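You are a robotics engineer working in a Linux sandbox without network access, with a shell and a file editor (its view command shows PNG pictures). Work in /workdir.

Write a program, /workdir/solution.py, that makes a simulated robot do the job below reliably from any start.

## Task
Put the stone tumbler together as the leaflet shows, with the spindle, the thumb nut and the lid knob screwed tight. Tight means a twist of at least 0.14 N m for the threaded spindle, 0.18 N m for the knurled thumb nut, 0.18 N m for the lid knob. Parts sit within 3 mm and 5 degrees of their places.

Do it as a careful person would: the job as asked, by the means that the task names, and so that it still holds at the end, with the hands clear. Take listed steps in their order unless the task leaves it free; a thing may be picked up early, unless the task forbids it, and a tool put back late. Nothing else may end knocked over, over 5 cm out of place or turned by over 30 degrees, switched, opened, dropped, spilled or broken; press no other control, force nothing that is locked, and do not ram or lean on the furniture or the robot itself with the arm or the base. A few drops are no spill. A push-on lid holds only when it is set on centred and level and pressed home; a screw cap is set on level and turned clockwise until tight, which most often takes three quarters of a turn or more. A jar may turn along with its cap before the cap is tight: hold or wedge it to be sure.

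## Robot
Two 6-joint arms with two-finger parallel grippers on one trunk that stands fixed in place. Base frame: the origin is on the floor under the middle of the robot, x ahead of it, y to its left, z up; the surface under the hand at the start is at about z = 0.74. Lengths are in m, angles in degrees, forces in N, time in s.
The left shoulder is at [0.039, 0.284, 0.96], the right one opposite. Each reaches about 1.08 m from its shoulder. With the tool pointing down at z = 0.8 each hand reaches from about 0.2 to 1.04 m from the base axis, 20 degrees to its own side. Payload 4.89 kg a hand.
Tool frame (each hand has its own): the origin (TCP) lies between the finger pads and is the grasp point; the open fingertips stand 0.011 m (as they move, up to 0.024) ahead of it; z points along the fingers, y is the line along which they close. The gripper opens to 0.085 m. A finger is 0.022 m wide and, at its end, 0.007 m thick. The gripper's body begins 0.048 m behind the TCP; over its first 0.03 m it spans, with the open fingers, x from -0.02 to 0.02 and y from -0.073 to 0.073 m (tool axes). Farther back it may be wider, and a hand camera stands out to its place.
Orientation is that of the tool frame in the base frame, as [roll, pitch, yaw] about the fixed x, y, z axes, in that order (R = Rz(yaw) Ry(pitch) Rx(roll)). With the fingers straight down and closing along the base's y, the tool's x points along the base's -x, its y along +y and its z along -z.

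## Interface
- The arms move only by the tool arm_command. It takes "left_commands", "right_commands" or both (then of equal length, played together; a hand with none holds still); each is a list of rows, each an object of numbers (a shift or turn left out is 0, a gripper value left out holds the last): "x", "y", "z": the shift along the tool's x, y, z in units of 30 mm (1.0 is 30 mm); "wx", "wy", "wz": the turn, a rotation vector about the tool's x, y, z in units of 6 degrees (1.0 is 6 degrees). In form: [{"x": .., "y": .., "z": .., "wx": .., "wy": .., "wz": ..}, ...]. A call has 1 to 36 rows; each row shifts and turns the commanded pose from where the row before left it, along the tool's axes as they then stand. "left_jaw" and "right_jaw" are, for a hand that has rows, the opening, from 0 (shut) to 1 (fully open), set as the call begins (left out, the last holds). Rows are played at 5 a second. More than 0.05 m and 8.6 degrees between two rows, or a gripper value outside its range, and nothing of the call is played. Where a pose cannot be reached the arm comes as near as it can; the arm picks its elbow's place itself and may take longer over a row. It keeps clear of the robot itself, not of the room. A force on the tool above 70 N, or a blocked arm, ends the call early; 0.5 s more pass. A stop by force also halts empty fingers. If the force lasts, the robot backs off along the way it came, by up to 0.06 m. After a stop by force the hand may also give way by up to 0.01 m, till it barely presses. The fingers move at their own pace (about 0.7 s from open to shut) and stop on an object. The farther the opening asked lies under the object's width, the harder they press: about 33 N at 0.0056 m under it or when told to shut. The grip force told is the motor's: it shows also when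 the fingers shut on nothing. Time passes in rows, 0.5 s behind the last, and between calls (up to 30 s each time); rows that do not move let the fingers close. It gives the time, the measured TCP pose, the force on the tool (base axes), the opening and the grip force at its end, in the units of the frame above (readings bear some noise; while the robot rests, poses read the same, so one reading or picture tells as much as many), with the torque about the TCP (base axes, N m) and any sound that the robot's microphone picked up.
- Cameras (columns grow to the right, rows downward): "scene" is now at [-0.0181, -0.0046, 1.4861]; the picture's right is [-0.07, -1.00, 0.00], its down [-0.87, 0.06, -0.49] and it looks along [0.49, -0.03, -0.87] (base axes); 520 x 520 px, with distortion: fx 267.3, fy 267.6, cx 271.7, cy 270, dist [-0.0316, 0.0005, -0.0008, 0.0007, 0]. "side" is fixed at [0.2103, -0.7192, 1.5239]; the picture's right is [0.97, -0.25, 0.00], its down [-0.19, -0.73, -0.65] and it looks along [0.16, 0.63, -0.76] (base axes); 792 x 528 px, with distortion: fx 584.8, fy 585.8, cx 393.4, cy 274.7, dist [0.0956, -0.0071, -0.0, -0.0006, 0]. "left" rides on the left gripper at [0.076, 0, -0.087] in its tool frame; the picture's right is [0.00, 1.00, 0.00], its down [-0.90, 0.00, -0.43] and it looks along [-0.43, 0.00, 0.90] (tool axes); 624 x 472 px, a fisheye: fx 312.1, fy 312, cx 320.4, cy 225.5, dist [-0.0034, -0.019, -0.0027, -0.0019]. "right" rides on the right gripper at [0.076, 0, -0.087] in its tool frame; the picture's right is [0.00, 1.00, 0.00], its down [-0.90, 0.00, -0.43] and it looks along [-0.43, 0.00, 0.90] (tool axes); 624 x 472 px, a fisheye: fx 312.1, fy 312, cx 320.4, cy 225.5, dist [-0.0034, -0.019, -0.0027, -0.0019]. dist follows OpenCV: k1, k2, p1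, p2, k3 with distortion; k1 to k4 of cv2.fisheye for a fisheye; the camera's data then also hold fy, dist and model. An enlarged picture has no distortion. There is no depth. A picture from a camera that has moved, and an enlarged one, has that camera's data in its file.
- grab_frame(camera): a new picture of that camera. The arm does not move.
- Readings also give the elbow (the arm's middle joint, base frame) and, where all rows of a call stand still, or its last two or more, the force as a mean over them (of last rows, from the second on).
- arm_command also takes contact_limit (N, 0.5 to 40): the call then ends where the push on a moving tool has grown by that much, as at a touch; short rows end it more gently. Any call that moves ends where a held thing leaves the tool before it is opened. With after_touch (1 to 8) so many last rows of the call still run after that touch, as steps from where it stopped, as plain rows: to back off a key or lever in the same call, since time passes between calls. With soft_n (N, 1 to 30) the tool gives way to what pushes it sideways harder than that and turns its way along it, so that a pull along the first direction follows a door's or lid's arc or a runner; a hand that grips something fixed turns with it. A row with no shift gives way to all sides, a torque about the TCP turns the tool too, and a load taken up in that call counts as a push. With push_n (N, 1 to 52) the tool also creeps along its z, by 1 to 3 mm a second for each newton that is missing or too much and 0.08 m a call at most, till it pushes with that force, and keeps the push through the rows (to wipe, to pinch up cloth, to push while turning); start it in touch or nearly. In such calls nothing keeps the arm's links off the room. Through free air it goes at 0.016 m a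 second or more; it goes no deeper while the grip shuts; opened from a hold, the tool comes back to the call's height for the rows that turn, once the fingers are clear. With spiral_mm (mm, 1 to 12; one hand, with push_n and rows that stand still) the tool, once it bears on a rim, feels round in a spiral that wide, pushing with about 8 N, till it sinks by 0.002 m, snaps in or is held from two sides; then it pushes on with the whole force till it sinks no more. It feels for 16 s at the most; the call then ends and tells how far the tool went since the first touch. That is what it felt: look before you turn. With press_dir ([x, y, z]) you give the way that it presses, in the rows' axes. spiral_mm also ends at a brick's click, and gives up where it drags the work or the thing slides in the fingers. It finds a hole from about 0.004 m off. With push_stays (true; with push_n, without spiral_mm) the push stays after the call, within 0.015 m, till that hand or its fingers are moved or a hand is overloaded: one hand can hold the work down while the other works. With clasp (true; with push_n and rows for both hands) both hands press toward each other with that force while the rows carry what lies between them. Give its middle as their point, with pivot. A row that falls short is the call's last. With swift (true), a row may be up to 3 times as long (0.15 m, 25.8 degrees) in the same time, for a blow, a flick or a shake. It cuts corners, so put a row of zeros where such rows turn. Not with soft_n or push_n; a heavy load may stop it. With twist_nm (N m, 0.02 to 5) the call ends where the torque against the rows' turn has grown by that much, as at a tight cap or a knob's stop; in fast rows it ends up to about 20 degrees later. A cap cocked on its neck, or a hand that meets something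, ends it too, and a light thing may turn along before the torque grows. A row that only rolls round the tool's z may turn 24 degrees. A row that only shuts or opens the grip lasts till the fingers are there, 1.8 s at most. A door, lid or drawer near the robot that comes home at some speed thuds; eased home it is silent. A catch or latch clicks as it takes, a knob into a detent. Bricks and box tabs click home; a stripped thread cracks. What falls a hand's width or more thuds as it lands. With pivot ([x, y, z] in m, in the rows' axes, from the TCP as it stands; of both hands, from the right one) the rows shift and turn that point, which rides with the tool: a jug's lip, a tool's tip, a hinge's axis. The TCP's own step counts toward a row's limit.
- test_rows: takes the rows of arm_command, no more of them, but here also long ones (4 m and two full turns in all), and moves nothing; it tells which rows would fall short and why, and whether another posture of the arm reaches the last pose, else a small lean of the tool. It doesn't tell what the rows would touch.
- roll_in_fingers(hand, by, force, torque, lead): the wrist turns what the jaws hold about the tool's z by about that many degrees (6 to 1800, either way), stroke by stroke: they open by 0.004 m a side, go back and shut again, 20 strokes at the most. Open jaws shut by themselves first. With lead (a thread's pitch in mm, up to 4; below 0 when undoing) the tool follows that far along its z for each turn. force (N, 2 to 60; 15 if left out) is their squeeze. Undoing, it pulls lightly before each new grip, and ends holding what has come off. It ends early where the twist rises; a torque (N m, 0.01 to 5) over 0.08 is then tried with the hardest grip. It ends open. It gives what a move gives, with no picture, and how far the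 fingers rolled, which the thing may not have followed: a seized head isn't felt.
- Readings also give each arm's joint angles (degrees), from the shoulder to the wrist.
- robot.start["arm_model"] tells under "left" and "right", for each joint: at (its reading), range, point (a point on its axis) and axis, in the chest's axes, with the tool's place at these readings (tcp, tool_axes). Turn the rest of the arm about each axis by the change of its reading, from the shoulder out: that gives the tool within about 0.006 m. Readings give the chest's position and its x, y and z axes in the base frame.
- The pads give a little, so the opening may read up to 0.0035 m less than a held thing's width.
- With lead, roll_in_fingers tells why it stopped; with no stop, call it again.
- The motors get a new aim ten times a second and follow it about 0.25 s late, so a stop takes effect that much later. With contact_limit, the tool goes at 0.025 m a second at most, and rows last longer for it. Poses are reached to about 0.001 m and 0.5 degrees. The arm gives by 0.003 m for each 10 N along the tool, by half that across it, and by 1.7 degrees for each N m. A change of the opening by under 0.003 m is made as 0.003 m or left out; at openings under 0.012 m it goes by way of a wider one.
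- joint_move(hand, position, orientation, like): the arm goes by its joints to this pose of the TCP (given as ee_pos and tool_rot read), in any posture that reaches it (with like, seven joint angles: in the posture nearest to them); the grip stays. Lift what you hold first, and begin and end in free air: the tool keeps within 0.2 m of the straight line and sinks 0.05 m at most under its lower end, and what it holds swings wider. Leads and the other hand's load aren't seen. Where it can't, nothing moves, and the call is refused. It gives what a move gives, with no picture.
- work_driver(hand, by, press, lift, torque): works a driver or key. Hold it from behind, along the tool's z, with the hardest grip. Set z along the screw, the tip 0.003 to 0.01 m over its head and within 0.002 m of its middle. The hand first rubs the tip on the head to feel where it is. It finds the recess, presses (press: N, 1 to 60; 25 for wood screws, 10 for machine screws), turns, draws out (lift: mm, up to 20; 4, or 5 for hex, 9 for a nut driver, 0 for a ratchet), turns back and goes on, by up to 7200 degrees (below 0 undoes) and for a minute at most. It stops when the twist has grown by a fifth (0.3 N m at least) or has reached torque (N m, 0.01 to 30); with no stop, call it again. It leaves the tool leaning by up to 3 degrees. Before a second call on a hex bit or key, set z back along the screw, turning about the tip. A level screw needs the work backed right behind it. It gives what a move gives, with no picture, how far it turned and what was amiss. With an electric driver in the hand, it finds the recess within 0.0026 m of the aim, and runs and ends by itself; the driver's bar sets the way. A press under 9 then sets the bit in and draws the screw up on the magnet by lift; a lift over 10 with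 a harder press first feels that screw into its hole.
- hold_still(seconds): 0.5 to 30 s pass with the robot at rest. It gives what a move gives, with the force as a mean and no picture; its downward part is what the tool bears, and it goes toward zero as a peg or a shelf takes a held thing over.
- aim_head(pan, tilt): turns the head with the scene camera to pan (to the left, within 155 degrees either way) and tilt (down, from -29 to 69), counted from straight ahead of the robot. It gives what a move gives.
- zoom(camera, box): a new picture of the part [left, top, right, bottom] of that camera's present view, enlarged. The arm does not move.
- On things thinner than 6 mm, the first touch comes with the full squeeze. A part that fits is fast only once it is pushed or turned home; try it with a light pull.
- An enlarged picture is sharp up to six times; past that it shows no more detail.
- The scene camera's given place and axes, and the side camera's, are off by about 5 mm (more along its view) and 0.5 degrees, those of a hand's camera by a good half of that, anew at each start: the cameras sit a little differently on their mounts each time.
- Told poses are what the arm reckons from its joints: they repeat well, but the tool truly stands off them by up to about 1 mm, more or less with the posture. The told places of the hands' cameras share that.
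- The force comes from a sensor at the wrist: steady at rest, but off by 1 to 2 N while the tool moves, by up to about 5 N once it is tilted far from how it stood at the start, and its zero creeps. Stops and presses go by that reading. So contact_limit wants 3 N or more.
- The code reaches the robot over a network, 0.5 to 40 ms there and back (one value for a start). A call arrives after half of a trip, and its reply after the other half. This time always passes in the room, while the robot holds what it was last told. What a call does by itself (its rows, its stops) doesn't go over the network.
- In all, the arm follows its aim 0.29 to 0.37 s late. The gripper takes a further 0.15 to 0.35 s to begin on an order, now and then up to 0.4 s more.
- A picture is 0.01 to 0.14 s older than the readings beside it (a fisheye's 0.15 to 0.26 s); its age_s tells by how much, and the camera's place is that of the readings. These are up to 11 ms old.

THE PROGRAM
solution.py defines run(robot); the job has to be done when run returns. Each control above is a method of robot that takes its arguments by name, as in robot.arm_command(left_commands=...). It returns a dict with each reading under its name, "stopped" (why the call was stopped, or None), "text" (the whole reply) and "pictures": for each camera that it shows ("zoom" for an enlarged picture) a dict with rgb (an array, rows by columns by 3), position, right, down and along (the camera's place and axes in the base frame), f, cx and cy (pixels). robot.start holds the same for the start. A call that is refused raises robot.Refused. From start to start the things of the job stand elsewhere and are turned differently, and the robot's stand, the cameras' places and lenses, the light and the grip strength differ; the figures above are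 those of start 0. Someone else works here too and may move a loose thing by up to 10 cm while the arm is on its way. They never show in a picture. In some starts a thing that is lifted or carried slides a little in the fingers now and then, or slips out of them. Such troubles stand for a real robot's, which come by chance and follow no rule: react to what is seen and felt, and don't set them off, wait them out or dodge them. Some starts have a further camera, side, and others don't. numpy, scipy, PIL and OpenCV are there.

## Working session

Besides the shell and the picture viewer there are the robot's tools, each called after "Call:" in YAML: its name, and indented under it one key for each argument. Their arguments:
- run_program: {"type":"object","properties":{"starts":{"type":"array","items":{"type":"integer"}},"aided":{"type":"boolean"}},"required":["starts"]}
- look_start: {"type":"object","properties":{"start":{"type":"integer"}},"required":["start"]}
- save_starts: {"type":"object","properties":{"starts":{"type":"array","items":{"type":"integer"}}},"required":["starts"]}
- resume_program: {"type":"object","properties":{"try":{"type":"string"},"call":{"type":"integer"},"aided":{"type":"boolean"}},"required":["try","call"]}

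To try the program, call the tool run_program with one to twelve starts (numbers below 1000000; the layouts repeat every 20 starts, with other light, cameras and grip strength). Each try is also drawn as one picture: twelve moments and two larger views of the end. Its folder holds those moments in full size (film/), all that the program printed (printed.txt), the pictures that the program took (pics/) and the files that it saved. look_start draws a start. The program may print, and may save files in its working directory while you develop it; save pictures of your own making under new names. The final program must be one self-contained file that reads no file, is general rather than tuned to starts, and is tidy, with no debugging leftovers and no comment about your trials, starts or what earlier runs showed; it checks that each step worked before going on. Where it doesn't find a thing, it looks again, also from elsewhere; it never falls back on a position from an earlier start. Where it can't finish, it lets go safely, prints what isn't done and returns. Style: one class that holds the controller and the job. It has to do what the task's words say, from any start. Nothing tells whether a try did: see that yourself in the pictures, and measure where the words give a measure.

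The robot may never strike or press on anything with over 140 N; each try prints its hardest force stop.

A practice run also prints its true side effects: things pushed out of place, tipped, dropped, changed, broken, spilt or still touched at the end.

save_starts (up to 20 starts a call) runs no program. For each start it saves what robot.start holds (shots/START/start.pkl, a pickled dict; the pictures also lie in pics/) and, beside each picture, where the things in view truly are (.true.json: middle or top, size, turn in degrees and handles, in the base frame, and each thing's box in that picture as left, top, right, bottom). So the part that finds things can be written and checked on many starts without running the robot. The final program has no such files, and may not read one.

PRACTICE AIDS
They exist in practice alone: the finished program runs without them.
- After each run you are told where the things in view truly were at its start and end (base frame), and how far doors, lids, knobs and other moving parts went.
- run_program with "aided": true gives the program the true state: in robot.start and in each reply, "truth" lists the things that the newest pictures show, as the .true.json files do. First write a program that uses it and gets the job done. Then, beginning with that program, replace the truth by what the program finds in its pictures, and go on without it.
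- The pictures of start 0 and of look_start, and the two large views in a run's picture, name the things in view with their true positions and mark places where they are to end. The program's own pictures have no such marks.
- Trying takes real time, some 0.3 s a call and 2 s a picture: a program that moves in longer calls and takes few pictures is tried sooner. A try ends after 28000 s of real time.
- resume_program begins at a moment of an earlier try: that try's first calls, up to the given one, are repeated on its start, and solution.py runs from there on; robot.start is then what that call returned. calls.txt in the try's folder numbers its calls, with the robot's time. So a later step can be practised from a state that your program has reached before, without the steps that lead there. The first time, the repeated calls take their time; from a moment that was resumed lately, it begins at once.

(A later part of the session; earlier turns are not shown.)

```bash
cd /workdir; cat /tmp/a.txt | head -150; ls shots/0 shots/0/pics; cat shots/0/pics/000_scene.true.json | head -80
```

```text
== 0 ['scene', 'right', 'left', 'side'] [0.5174, 0.2146, 1.0875] [0.5398, -0.1505, 1.0925] [-0.0001, 0.0, 0.9599] [-3.9, 60.3] [-0.0181 -0.0046  1.4861] (520, 520, 3) 267.3 (472, 624, 3) 312.1 fisheye
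    bowl board [0.431, -0.286, 0.746] [0.25, 0.31, 0.012] -88.0 0 [0.74, 0.752]
    coil spring [0.288, 0.137, 0.765] [0.019, 0.019, 0.032] 10.0 0 [0.749, 0.781]
    coil spring [0.355, 0.167, 0.765] [0.019, 0.019, 0.032] 19.0 0 [0.749, 0.781]
    coil spring [0.395, 0.211, 0.765] [0.019, 0.019, 0.032] 131.0 0 [0.749, 0.781]
    coil spring [0.418, 0.295, 0.765] [0.019, 0.019, 0.032] -31.0 0 [0.749, 0.781]
    deck board [0.42, 0.219, 0.746] [0.23, 0.31, 0.012] -84.0 0 [0.74, 0.752]
    knurled thumb nut [0.387, -0.37, 0.755] [0.028, 0.028, 0.012] 92.0 0 [0.749, 0.761]
    lid knob [0.51, -0.202, 0.759] [0.032, 0.032, 0.021] 70.0 0 [0.749, 0.77]
    thick washer [0.258, -0.408, 0.744] [0.03, 0.03, 0.009] -31.0 0 [0.74, 0.749]
    threaded spindle [0.278, 0.223, 0.758] [0.027, 0.027, 0.082] -141.0 100 [0.737, 0.778]
    tumbler base [0.392, -0.04, 0.775] [0.15, 0.15, 0.071] -79.0 0 [0.74, 0.811]
    tumbler bowl [0.354, -0.249, 0.783] [0.136, 0.136, 0.069] 92.0 0 [0.749, 0.818]
    tumbler deck [0.49, 0.207, 0.771] [0.132, 0.132, 0.044] -84.0 0 [0.749, 0.793]
    tumbler leaflet [0.722, 0.017, 0.873] [0.42, 0.193, 0.265] -89.0 0 [0.74, 1.005]
    tumbler lid [0.509, -0.323, 0.757] [0.138, 0.138, 0.016] 92.0 0 [0.749, 0.765]
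== 1 ['scene', 'right', 'left', 'side'] [0.5219, 0.321, 1.0753] [0.548, -0.1173, 1.0798] [0.0001, -0.0, 0.96] [-10.7, 51.3] [-0.0093 -0.0145  1.4976] (520, 520, 3) 239.0 (472, 624, 3) 312.1 fisheye
    bowl board [0.433, -0.218, 0.746] [0.25, 0.31, 0.012] -92.0 0 [0.74, 0.752]
    coil spring [0.288, 0.087, 0.749] [0.019, 0.019, 0.032] -1.0 90 [0.736, 0.761]
    coil spring [0.318, 0.158, 0.765] [0.019, 0.019, 0.032] -55.0 0 [0.749, 0.781]
    coil spring [0.318, 0.279, 0.765] [0.019, 0.019, 0.032] 87.0 0 [0.749, 0.781]
    coil spring [0.347, 0.224, 0.765] [0.019, 0.019, 0.032] 16.0 0 [0.749, 0.781]
    deck board [0.424, 0.248, 0.746] [0.23, 0.31, 0.012] -86.0 0 [0.74, 0.752]
    knurled thumb nut [0.257, -0.354, 0.746] [0.028, 0.028, 0.012] 97.0 0 [0.74, 0.752]
    lid knob [0.509, -0.131, 0.759] [0.032, 0.032, 0.021] -163.0 0 [0.749, 0.77]
    thick washer [0.318, -0.296, 0.753] [0.03, 0.03, 0.009] 88.0 0 [0.749, 0.758]
    threaded spindle [0.388, 0.253, 0.758] [0.027, 0.027, 0.082] 167.0 99 [0.733, 0.783]
    tumbler base [0.402, 0.019, 0.775] [0.15, 0.15, 0.071] -92.0 0 [0.74, 0.811]
    tumbler bowl [0.358, -0.176, 0.783] [0.136, 0.136, 0.069] 88.0 0 [0.749, 0.818]
    tumbler deck [0.493, 0.232, 0.771] [0.132, 0.132, 0.044] -86.0 0 [0.749, 0.793]
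    tumbler leaflet [0.719, 0.059, 0.873] [0.42, 0.193, 0.265] -89.0 0 [0.74, 1.005]
    tumbler lid [0.508, -0.261, 0.757] [0.138, 0.138, 0.016] 88.0 0 [0.749, 0.765]
== 2 ['scene', 'right', 'left', 'side'] [0.5376, 0.3119, 1.089] [0.5975, -0.2392, 1.0875] [0.0001, -0.0001, 0.96] [-9.6, 64.9] [-0.0246 -0.0104  1.4809] (520, 520, 3) 240.0 (472, 624, 3) 312.1 fisheye
    bowl board [0.483, -0.286, 0.746] [0.25, 0.31, 0.012] -89.0 0 [0.74, 0.752]
    coil spring [0.296, 0.173, 0.749] [0.019, 0.019, 0.032] 102.0 90 [0.736, 0.761]
    coil spring [0.309, 0.069, 0.756] [0.019, 0.019, 0.032] 162.0 0 [0.74, 0.772]
    coil spring [0.431, 0.234, 0.765] [0.019, 0.019, 0.032] -9.0 0 [0.749, 0.781]
    coil spring [0.513, 0.275, 0.765] [0.019, 0.019, 0.032] -18.0 0 [0.749, 0.781]
    deck board [0.485, 0.184, 0.746] [0.23, 0.31, 0.012] -91.0 0 [0.74, 0.752]
    knurled thumb nut [0.459, -0.365, 0.755] [0.028, 0.028, 0.012] 163.0 0 [0.749, 0.761]
    lid knob [0.552, -0.198, 0.759] [0.032, 0.032, 0.021] -30.0 0 [0.749, 0.77]
    thick washer [0.396, -0.351, 0.753] [0.03, 0.03, 0.009] -5.0 0 [0.749, 0.758]
    threaded spindle [0.385, 0.288, 0.758] [0.027, 0.027, 0.082] 56.0 100 [0.737, 0.778]
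    tumbler base [0.53, -0.039, 0.775] [0.15, 0.15, 0.071] 8.0 0 [0.74, 0.811]
    tumbler bowl [0.407, -0.247, 0.783] [0.136, 0.136, 0.069] 91.0 0 [0.749, 0.818]
    tumbler deck [0.552, 0.163, 0.771] [0.132, 0.132, 0.044] -91.0 0 [0.749, 0.793]
    tumbler leaflet [0.763, -0.038, 0.873] [0.42, 0.193, 0.265] -89.0 0 [0.74, 1.005]
    tumbler lid [0.56, -0.325, 0.757] [0.138, 0.138, 0.016] 91.0 0 [0.749, 0.765]
== 3 ['scene', 'right', 'left', 'side'] [0.5213, 0.2051, 1.0892] [0.6882, -0.2893, 1.007] [0.0, 0.0, 0.9601] [-4.3, 50.8] [-0.0077 -0.0059  1.4984] (520, 520, 3) 279.2 (472, 624, 3) 312.1 fisheye
    bowl board [0.638, -0.273, 0.746] [0.25, 0.31, 0.012] -89.0 0 [0.74, 0.752]
    coil spring [0.499, 0.266, 0.765] [0.019, 0.019, 0.032] 21.0 0 [0.749, 0.781]
    coil spring [0.543, 0.302, 0.756] [0.019, 0.019, 0.032] -58.0 0 [0.74, 0.772]
    coil spring [0.564, 0.115, 0.765] [0.019, 0.019, 0.032] 39.0 0 [0.749, 0.781]
    coil spring [0.576, 0.197, 0.765] [0.019, 0.019, 0.032] 86.0 0 [0.749, 0.781]
    deck board [0.612, 0.176, 0.746] [0.23, 0.31, 0.012] -91.0 0 [0.74, 0.752]
    knurled thumb nut [0.604, -0.354, 0.755] [0.028, 0.028, 0.012] -45.0 0 [0.749, 0.761]
    lid knob [0.702, -0.191, 0.759] [0.032, 0.032, 0.021] -140.0 0 [0.749, 0.77]
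    thick washer [0.544, -0.375, 0.753] [0.03, 0.03, 0.009] 46.0 0 [0.749, 0.758]
    threaded spindle [0.483, 0.207, 0.758] [0.027, 0.027, 0.082] 149.0 99 [0.735, 0.781]
    tumbler base [0.564, -0.041, 0.775] [0.15, 0.15, 0.071] -94.0 0 [0.74, 0.811]
    tumbler bowl [0.561, -0.235, 0.783] [0.136, 0.136, 0.069] 91.0 0 [0.749, 0.818]
    tumbler deck [0.694, 0.231, 0.771] [0.132, 0.132, 0.044] -10.0 0 [0.749, 0.793]
    tumbler leaflet [0.914, -0.007, 0.873] [0.42, 0.193, 0.265] -88.0 0 [0.74, 1.005]
    tumbler lid [0.715, -0.312, 0.757] [0.138, 0.138, 0.016] 91.0 0 [0.749, 0.765]
== 4 ['scene', 'right', 'left', 'side'] [0.5532, 0.4262, 1.0887] [0.554, -0.0852, 1.0365] [-0.0, 0.0001, 0.96] [-1.5, 55.2] [-0.0121 -0.0019  1.4924] (520, 520, 3) 234.7 (472, 624, 3) 312.1 fisheye
    bowl board [0.525, -0.22, 0.746] [0.25, 0.31, 0.012] -90.0 0 [0.74, 0.752]
    coil spring [0.445, 0.368, 0.756] [0.019, 0.019, 0.032] -132.0 0 [0.74, 0.772]
    coil spring [0.461, 0.29, 0.765] [0.019, 0.019, 0.032] -95.0 0 [0.749, 0.781]
    coil spring [0.489, 0.165, 0.765] [0.019, 0.019, 0.032] 21.0 0 [0.749, 0.781]
    coil spring [0.524, 0.335, 0.765] [0.019, 0.019, 0.032] 170.0 0 [0.749, 0.781]
    deck board [0.536, 0.238, 0.746] [0.23, 0.31, 0.012] -90.0 0 [0.74, 0.752]
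    knurled thumb nut [0.409, -0.364, 0.746] [0.028, 0.028, 0.012] 2.0 0 [0.74, 0.752]
    lid knob [0.658, -0.159, 0.759] [0.032, 0.032, 0.021] 6.0 0 [0.749, 0.77]
    thick washer [0.49, -0.319, 0.753] [0.03, 0.03, 0.009] 89.0 0 [0.749, 0.758]
    threaded spindle [0.371, 0.288, 0.754] [0.027, 0.027, 0.082] -130.0 88 [0.735, 0.774]
    tumbler base [0.612, 0.011, 0.775] [0.15, 0.15, 0.071] -85.0 0 [0.74, 0.811]
    tumbler bowl [0.449, -0.18, 0.783] [0.136, 0.136, 0.069] 90.0 0 [0.749, 0.818]
    tumbler deck [0.628, 0.219, 0.771] [0.132, 0.132, 0.044] -93.0 0 [0.749, 0.793]
    tumbler leaflet [0.826, 0.003, 0.873] [0.42, 0.193, 0.265] -89.0 0 [0.74, 1.005]
    tumbler lid [0.601, -0.26, 0.757] [0.138, 0.138, 0.016] 90.0 0 [0.749, 0.765]
== 5 ['scene', 'right', 'left', 'side'] [0.5327, 0.1743, 1.0958] [0.6897, -0.4117, 1.0122] [-0.0001, -0.0001, 0.9601] [-12.4, 59.6] [-0.0187 -0.0148  1.487 ] (520, 520, 3) 283.5 (472, 624, 3) 312.1 fisheye
    bowl board [0.421, -0.325, 0.746] [0.25, 0.31, 0.012] -92.0 0 [0.74, 0.752]
    coil spring [0.258, 0.087, 0.756] [0.019, 0.019, 0.032] -143.0 0 [0.74, 0.772]
    coil spring [0.341, 0.21, 0.765] [0.019, 0.019, 0.032] -135.0 0 [0.749, 0.781]
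    coil spring [0.376, 0.046, 0.765] [0.019, 0.019, 0.032] 58.0 0 [0.749, 0.781]
    coil spring [0.393, 0.105, 0.765] [0.019, 0.019, 0.032] 164.0 0 [0.749, 0.781]
    deck board [0.423, 0.137, 0.746] [0.23, 0.31, 0.012] -89.0 0 [0.74, 0.752]
    knurled thumb nut [0.369, -0.405, 0.755] [0.028, 0.028, 0.012] 88.0 0 [0.749, 0.761]
    lid knob [0.524, -0.247, 0.759] [0.032, 0.032, 0.021] 88.0 0 [0.749, 0.77]
    thick washer [0.317, -0.425, 0.753] [0.03, 0.03, 0.009] 31.0 0 [0.749, 0.758]
    threaded spindle [0.471, 0.222, 0.758] [0.027, 0.027, 0.082] 85.0 99 [0.735, 0.782]
    tumbler base [0.42, -0.082, 0.775] [0.15, 0.15, 0.071] 84.0 0 [0.74, 0.811]
    tumbler bowl [0.347, -0.281, 0.783] [0.136, 0.136, 0.069] 88.0 0 [0.749, 0.818]
    tumbler deck [0.491, 0.117, 0.771] [0.132, 0.132, 0.044] -89.0 0 [0.749, 0.793]
    tumbler leaflet [0.722, -0.121, 0.873] [0.42, 0.193, 0.265] -95.0 0 [0.74, 1.005]
    tumbler lid [0.495, -0.368, 0.757] [0.138, 0.138, 0.016] 88.0 0 [0.749, 0.765]
== 6 ['scene', 'right', 'left', 'side'] [0.6222, 0.4045, 1.0639] [0.553, -0.0916, 1.0992] [-0.0, -0.0, 0.96] [-1.0, 63.4] [-2.1800e-02 -1.2000e-03  1.4826e+00] (520, 520, 3) 253.3 (472, 624, 3) 312.1 fisheye
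    bowl board [0.411, -0.218, 0.746] [0.25, 0.31, 0.012] -88.0 0 [0.74, 0.752]
    coil spring [0.257, 0.185, 0.756] [0.019, 0.019, 0.032] 130.0 0 [0.74, 0.772]
    coil spring [0.317, 0.305, 0.765] [0.019, 0.019, 0.032] -43.0 0 [0.749, 0.781]
    coil spring [0.391, 0.23, 0.765] [0.019, 0.019, 0.032] -91.0 0 [0.749, 0.781]
    coil spring [0.433, 0.367, 0.756] [0.019, 0.019, 0.032] 157.0 0 [0.74, 0.772]
    deck board [0.425, 0.24, 0.746] [0.23, 0.31, 0.012] -90.0 0 [0.74, 0.752]
    knurled thumb nut [0.437, -0.127, 0.755] [0.028, 0.028, 0.012] -50.0 0 [0.749, 0.761]
    lid knob [0.487, -0.13, 0.759] [0.032, 0.032, 0.021] 2.0 0 [0.749, 0.77]
    thick washer [0.301, -0.289, 0.753] [0.03, 0.03, 0.009] 71.0 0 [0.749, 0.758]
    threaded spindle [0.375, 0.301, 0.758] [0.027, 0.027, 0.082] 75.0 99 [0.733, 0.784]
    tumbler base [0.492, 0.02, 0.775] [0.15, 0.15, 0.071] -95.0 0 [0.74, 0.811]
    tumbler bowl [0.334, -0.18, 0.783] [0.136, 0.136, 0.069] 92.0 0 [0.749, 0.818]
    tumbler deck [0.493, 0.22, 0.771] [0.132, 0.132, 0.044] -90.0 0 [0.749, 0.793]
    tumbler leaflet [0.709, 0.023, 0.873] [0.42, 0.193, 0.265] -94.0 0 [0.74, 1.005]
    tumbler lid [0.488, -0.256, 0.757] [0.138, 0.138, 0.016] 92.0 0 [0.749, 0.765]
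== 7 ['scene', 'right', 'left', 'side'] [0.6201, 0.1666, 1.0258] [0.5366, -0.3225, 1.0881] [0.0, 0.0002, 0.96] [-9.9, 60.5] [-0.0192 -0.0116  1.4859] (520, 520, 3) 275.7 (472, 624, 3) 312.1 fisheye
    bowl board [0.48, -0.32, 0.746] [0.25, 0.31, 0.012] -89.0 0 [0.74, 0.752]
    coil spring [0.344, 0.081, 0.765] [0.019, 0.019, 0.032] 108.0 0 [0.749, 0.781]
    coil spring [0.387, 0.237, 0.765] [0.019, 0.019, 0.032] -55.0 0 [0.749, 0.781]
    coil spring [0.447, 0.06, 0.765] [0.019, 0.019, 0.032] -67.0 0 [0.749, 0.781]
    coil spring [0.482, 0.266, 0.756] [0.019, 0.019, 0.032] 113.0 0 [0.74, 0.772]
    deck board [0.475, 0.14, 0.746] [0.23, 0.31, 0.012] -90.0 0 [0.74, 0.752]
    knurled thumb nut [0.433, -0.403, 0.755] [0.028, 0.028, 0.012] 91.0 0 [0.749, 0.761]
    lid knob [0.552, -0.234, 0.759] [0.032, 0.032, 0.021] 10.0 0 [0.749, 0.77]
    thick washer [0.37, -0.419, 0.753] [0.03, 0.03, 0.009] 91.0 0 [0.749, 0.758]
    threaded spindle [0.413, 0.142, 0.758] [0.027, 0.027, 0.082] 94.0 99 [0.735, 0.781]
    tumbler base [0.434, -0.085, 0.775] [0.15, 0.15, 0.071] 99.0 0 [0.74, 0.811]
    tumbler bowl [0.404, -0.281, 0.783] [0.136, 0.136, 0.069] 91.0 0 [0.749, 0.818]
    tumbler deck [0.571, 0.122, 0.771] [0.132, 0.132, 0.044] -7.0 0 [0.749, 0.793]
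    tumbler leaflet [0.775, -0.138, 0.873] [0.42, 0.193, 0.265] -94.0 0 [0.74, 1.005]
    tumbler lid [0.557, -0.359, 0.757] [0.138, 0.138, 0.016] 91.0 0 [0.749, 0.765]
== 8 ['scene', 'right', 'left', 'side'] [0.5207, 0.2069, 1.109] [0.6069, -0.3265, 1.0901] [0.0001, 0.0001, 0.96] [-10.3, 48.0] [-0.0061 -0.0146  1.5022] (520, 520, 3) 233.8 (472, 624, 3) 312.1 fisheye
    bowl board [0.519, -0.323, 0.746] [0.25, 0.31, 0.012] -92.0 0 [0.74, 0.752]
    coil spring [0.356, 0.132, 0.756] [0.019, 0.019, 0.032] -107.0 0 [0.74, 0.772]
    coil spring [0.396, 0.184, 0.765] [0.019, 0.019, 0.032] 125.0 0 [0.749, 0.781]
    coil spring [0.478, 0.168, 0.765] [0.019, 0.019, 0.032] -119.0 0 [0.749, 0.781]
    coil spring [0.5, 0.119, 0.765] [0.019, 0.019, 0.032] 4.0 0 [0.749, 0.781]
    deck board [0.52, 0.171, 0.746] [0.23, 0.31, 0.012] -90.0 0 [0.74, 0.752]
    knurled thumb nut [0.468, -0.403, 0.755] [0.028, 0.028, 0.012] 88.0 0 [0.749, 0.761]
    lid knob [0.59, -0.255, 0.759] [0.032, 0.032, 0.021] 151.0 0 [0.749, 0.77]
    thick washer [0.404, -0.401, 0.753] [0.03, 0.03, 0.009] 88.0 0 [0.749, 0.758]
    threaded spindle [0.457, 0.257, 0.758] [0.027, 0.027, 0.082] 65.0 99 [0.733, 0.784]
    tumbler base [0.586, -0.074, 0.775] [0.15, 0.15, 0.071] -95.0 0 [0.74, 0.811]
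    tumbler bowl [0.444, -0.28, 0.783] [0.136, 0.136, 0.069] 88.0 0 [0.749, 0.818]
    tumbler deck [0.601, 0.246, 0.771] [0.132, 0.132, 0.044] 102.0 0 [0.749, 0.793]
    tumbler lid [0.593, -0.366, 0.757] [0.138, 0.138, 0.016] 88.0 0 [0.749, 0.765]
== 9 ['scene', 'right', 'left', 'side'] [0.6967, 0.3144, 1.0086] [0.6692, -0.2157, 1.0061] [-0.0001, 0.0, 0.9601] [-3.3, 53.6] [-0.0105 -0.0043  1.4945] (520, 520, 3) 276.6 (472, 624, 3) 312.1 fisheye
    bowl board [0.464, -0.234, 0.746] [0.25, 0.31, 0.012] -86.0 0 [0.74, 0.752]
    coil spring [0.344, 0.299, 0.765] [0.019, 0.019, 0.032] 96.0 0 [0.749, 0.781]
    coil spring [0.393, 0.17, 0.765] [0.019, 0.019, 0.032] 124.0 0 [0.749, 0.781]
    coil spring [0.395, 0.259, 0.765] [0.019, 0.019, 0.032] 134.0 0 [0.749, 0.781]
    coil spring [0.432, 0.268, 0.765] [0.019, 0.019, 0.032] -162.0 0 [0.749, 0.781]
    deck board [0.469, 0.254, 0.746] [0.23, 0.31, 0.012] -86.0 0 [0.74, 0.752]
shots/0:
pics
start.pkl

shots/0/pics:
000_left.json
000_left.png
000_left.true.json
000_right.json
000_right.png
000_right.true.json
000_scene.json
000_scene.png
000_scene.true.json
000_side.json
000_side.png
000_side.true.json
{"time_s": 0.0, "things": [{"name": "tumbler base", "centre": [0.392, -0.04, 0.775], "size": [0.15, 0.15, 0.071], "yaw": -79.0, "tilt": 0, "foot_top_z": [0.74, 0.811], "box": [245, 240, 306, 299]}, {"name": "coil spring", "centre": [0.418, 0.295, 0.765], "size": [0.019, 0.019, 0.032], "yaw": -31.0, "tilt": 0, "foot_top_z": [0.749, 0.781], "box": [163, 265, 172, 274]}, {"name": "coil spring", "centre": [0.288, 0.137, 0.765], "size": [0.019, 0.019, 0.032], "yaw": 10.0, "tilt": 0, "foot_top_z": [0.749, 0.781], "box": [213, 300, 221, 310]}, {"name": "coil spring", "centre": [0.355, 0.167, 0.765], "size": [0.019, 0.019, 0.032],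 "yaw": 19.0, "tilt": 0, "foot_top_z": [0.749, 0.781], "box": [204, 280, 212, 290]}, {"name": "coil spring", "centre": [0.395, 0.211, 0.765], "size": [0.019, 0.019, 0.032], "yaw": 131.0, "tilt": 0, "foot_top_z": [0.749, 0.781], "box": [190, 270, 198, 279]}, {"name": "tumbler deck", "centre": [0.49, 0.207, 0.771], "size": [0.132, 0.132, 0.044], "yaw": -84.0, "tilt": 0, "foot_top_z": [0.749, 0.793], "box": [177, 233, 217, 267]}, {"name": "tumbler bowl", "centre": [0.354, -0.249, 0.783], "size": [0.136, 0.136, 0.069], "yaw": 92.0, "tilt": 0, "foot_top_z": [0.749, 0.818], "box": [322, 248, 373, 295]}, {"name": "thick washer", "centre": [0.258, -0.408, 0.744], "size": [0.03, 0.03, 0.009], "yaw": -31.0, "tilt": 0, "foot_top_z": [0.74, 0.749], "box": [396, 299, 407, 310]}, {"name": "tumbler lid", "centre": [0.509, -0.323, 0.757], "size": [0.138, 0.138, 0.016], "yaw": 92.0, "tilt": 0, "foot_top_z": [0.749, 0.765], "box": [336, 220, 376, 254]}, {"name": "threaded spindle", "centre": [0.278, 0.223, 0.758], "size": [0.027, 0.027, 0.082], "yaw": -141.0, "tilt": 100, "foot_top_z": [0.737, 0.778], "box": [175, 298, 197, 322]}, {"name": "knurled thumb nut", "centre": [0.387, -0.37, 0.755], "size": [0.028, 0.028, 0.012], "yaw": 92.0, "tilt": 0, "foot_top_z": [0.749, 0.761], "box": [374, 262, 384, 271]}, {"name": "lid knob", "centre": [0.51, -0.202, 0.759], "size": [0.032, 0.032, 0.021], "yaw": 70.0, "tilt": 0, "foot_top_z": [0.749, 0.77], "box": [315, 232, 325, 243]}, {"name": "deck board", "centre": [0.42, 0.219, 0.746], "size": [0.23, 0.31, 0.012], "yaw": -84.0, "tilt": 0, "foot_top_z": [0.74, 0.752], "box": [155, 227, 235, 323]}, {"name": "tumbler leaflet", "centre": [0.722, 0.017, 0.873], "size": [0.42, 0.193, 0.265], "yaw": -89.0, "tilt": 0, "foot_top_z": [0.74, 1.005], "box": [182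, 118, 315, 222]}, {"name": "bowl board", "centre": [0.431, -0.286, 0.746], "size": [0.25, 0.31, 0.012], "yaw": -88.0, "tilt": 0, "foot_top_z": [0.74, 0.752], "box": [303, 217, 403, 306]}]}
```

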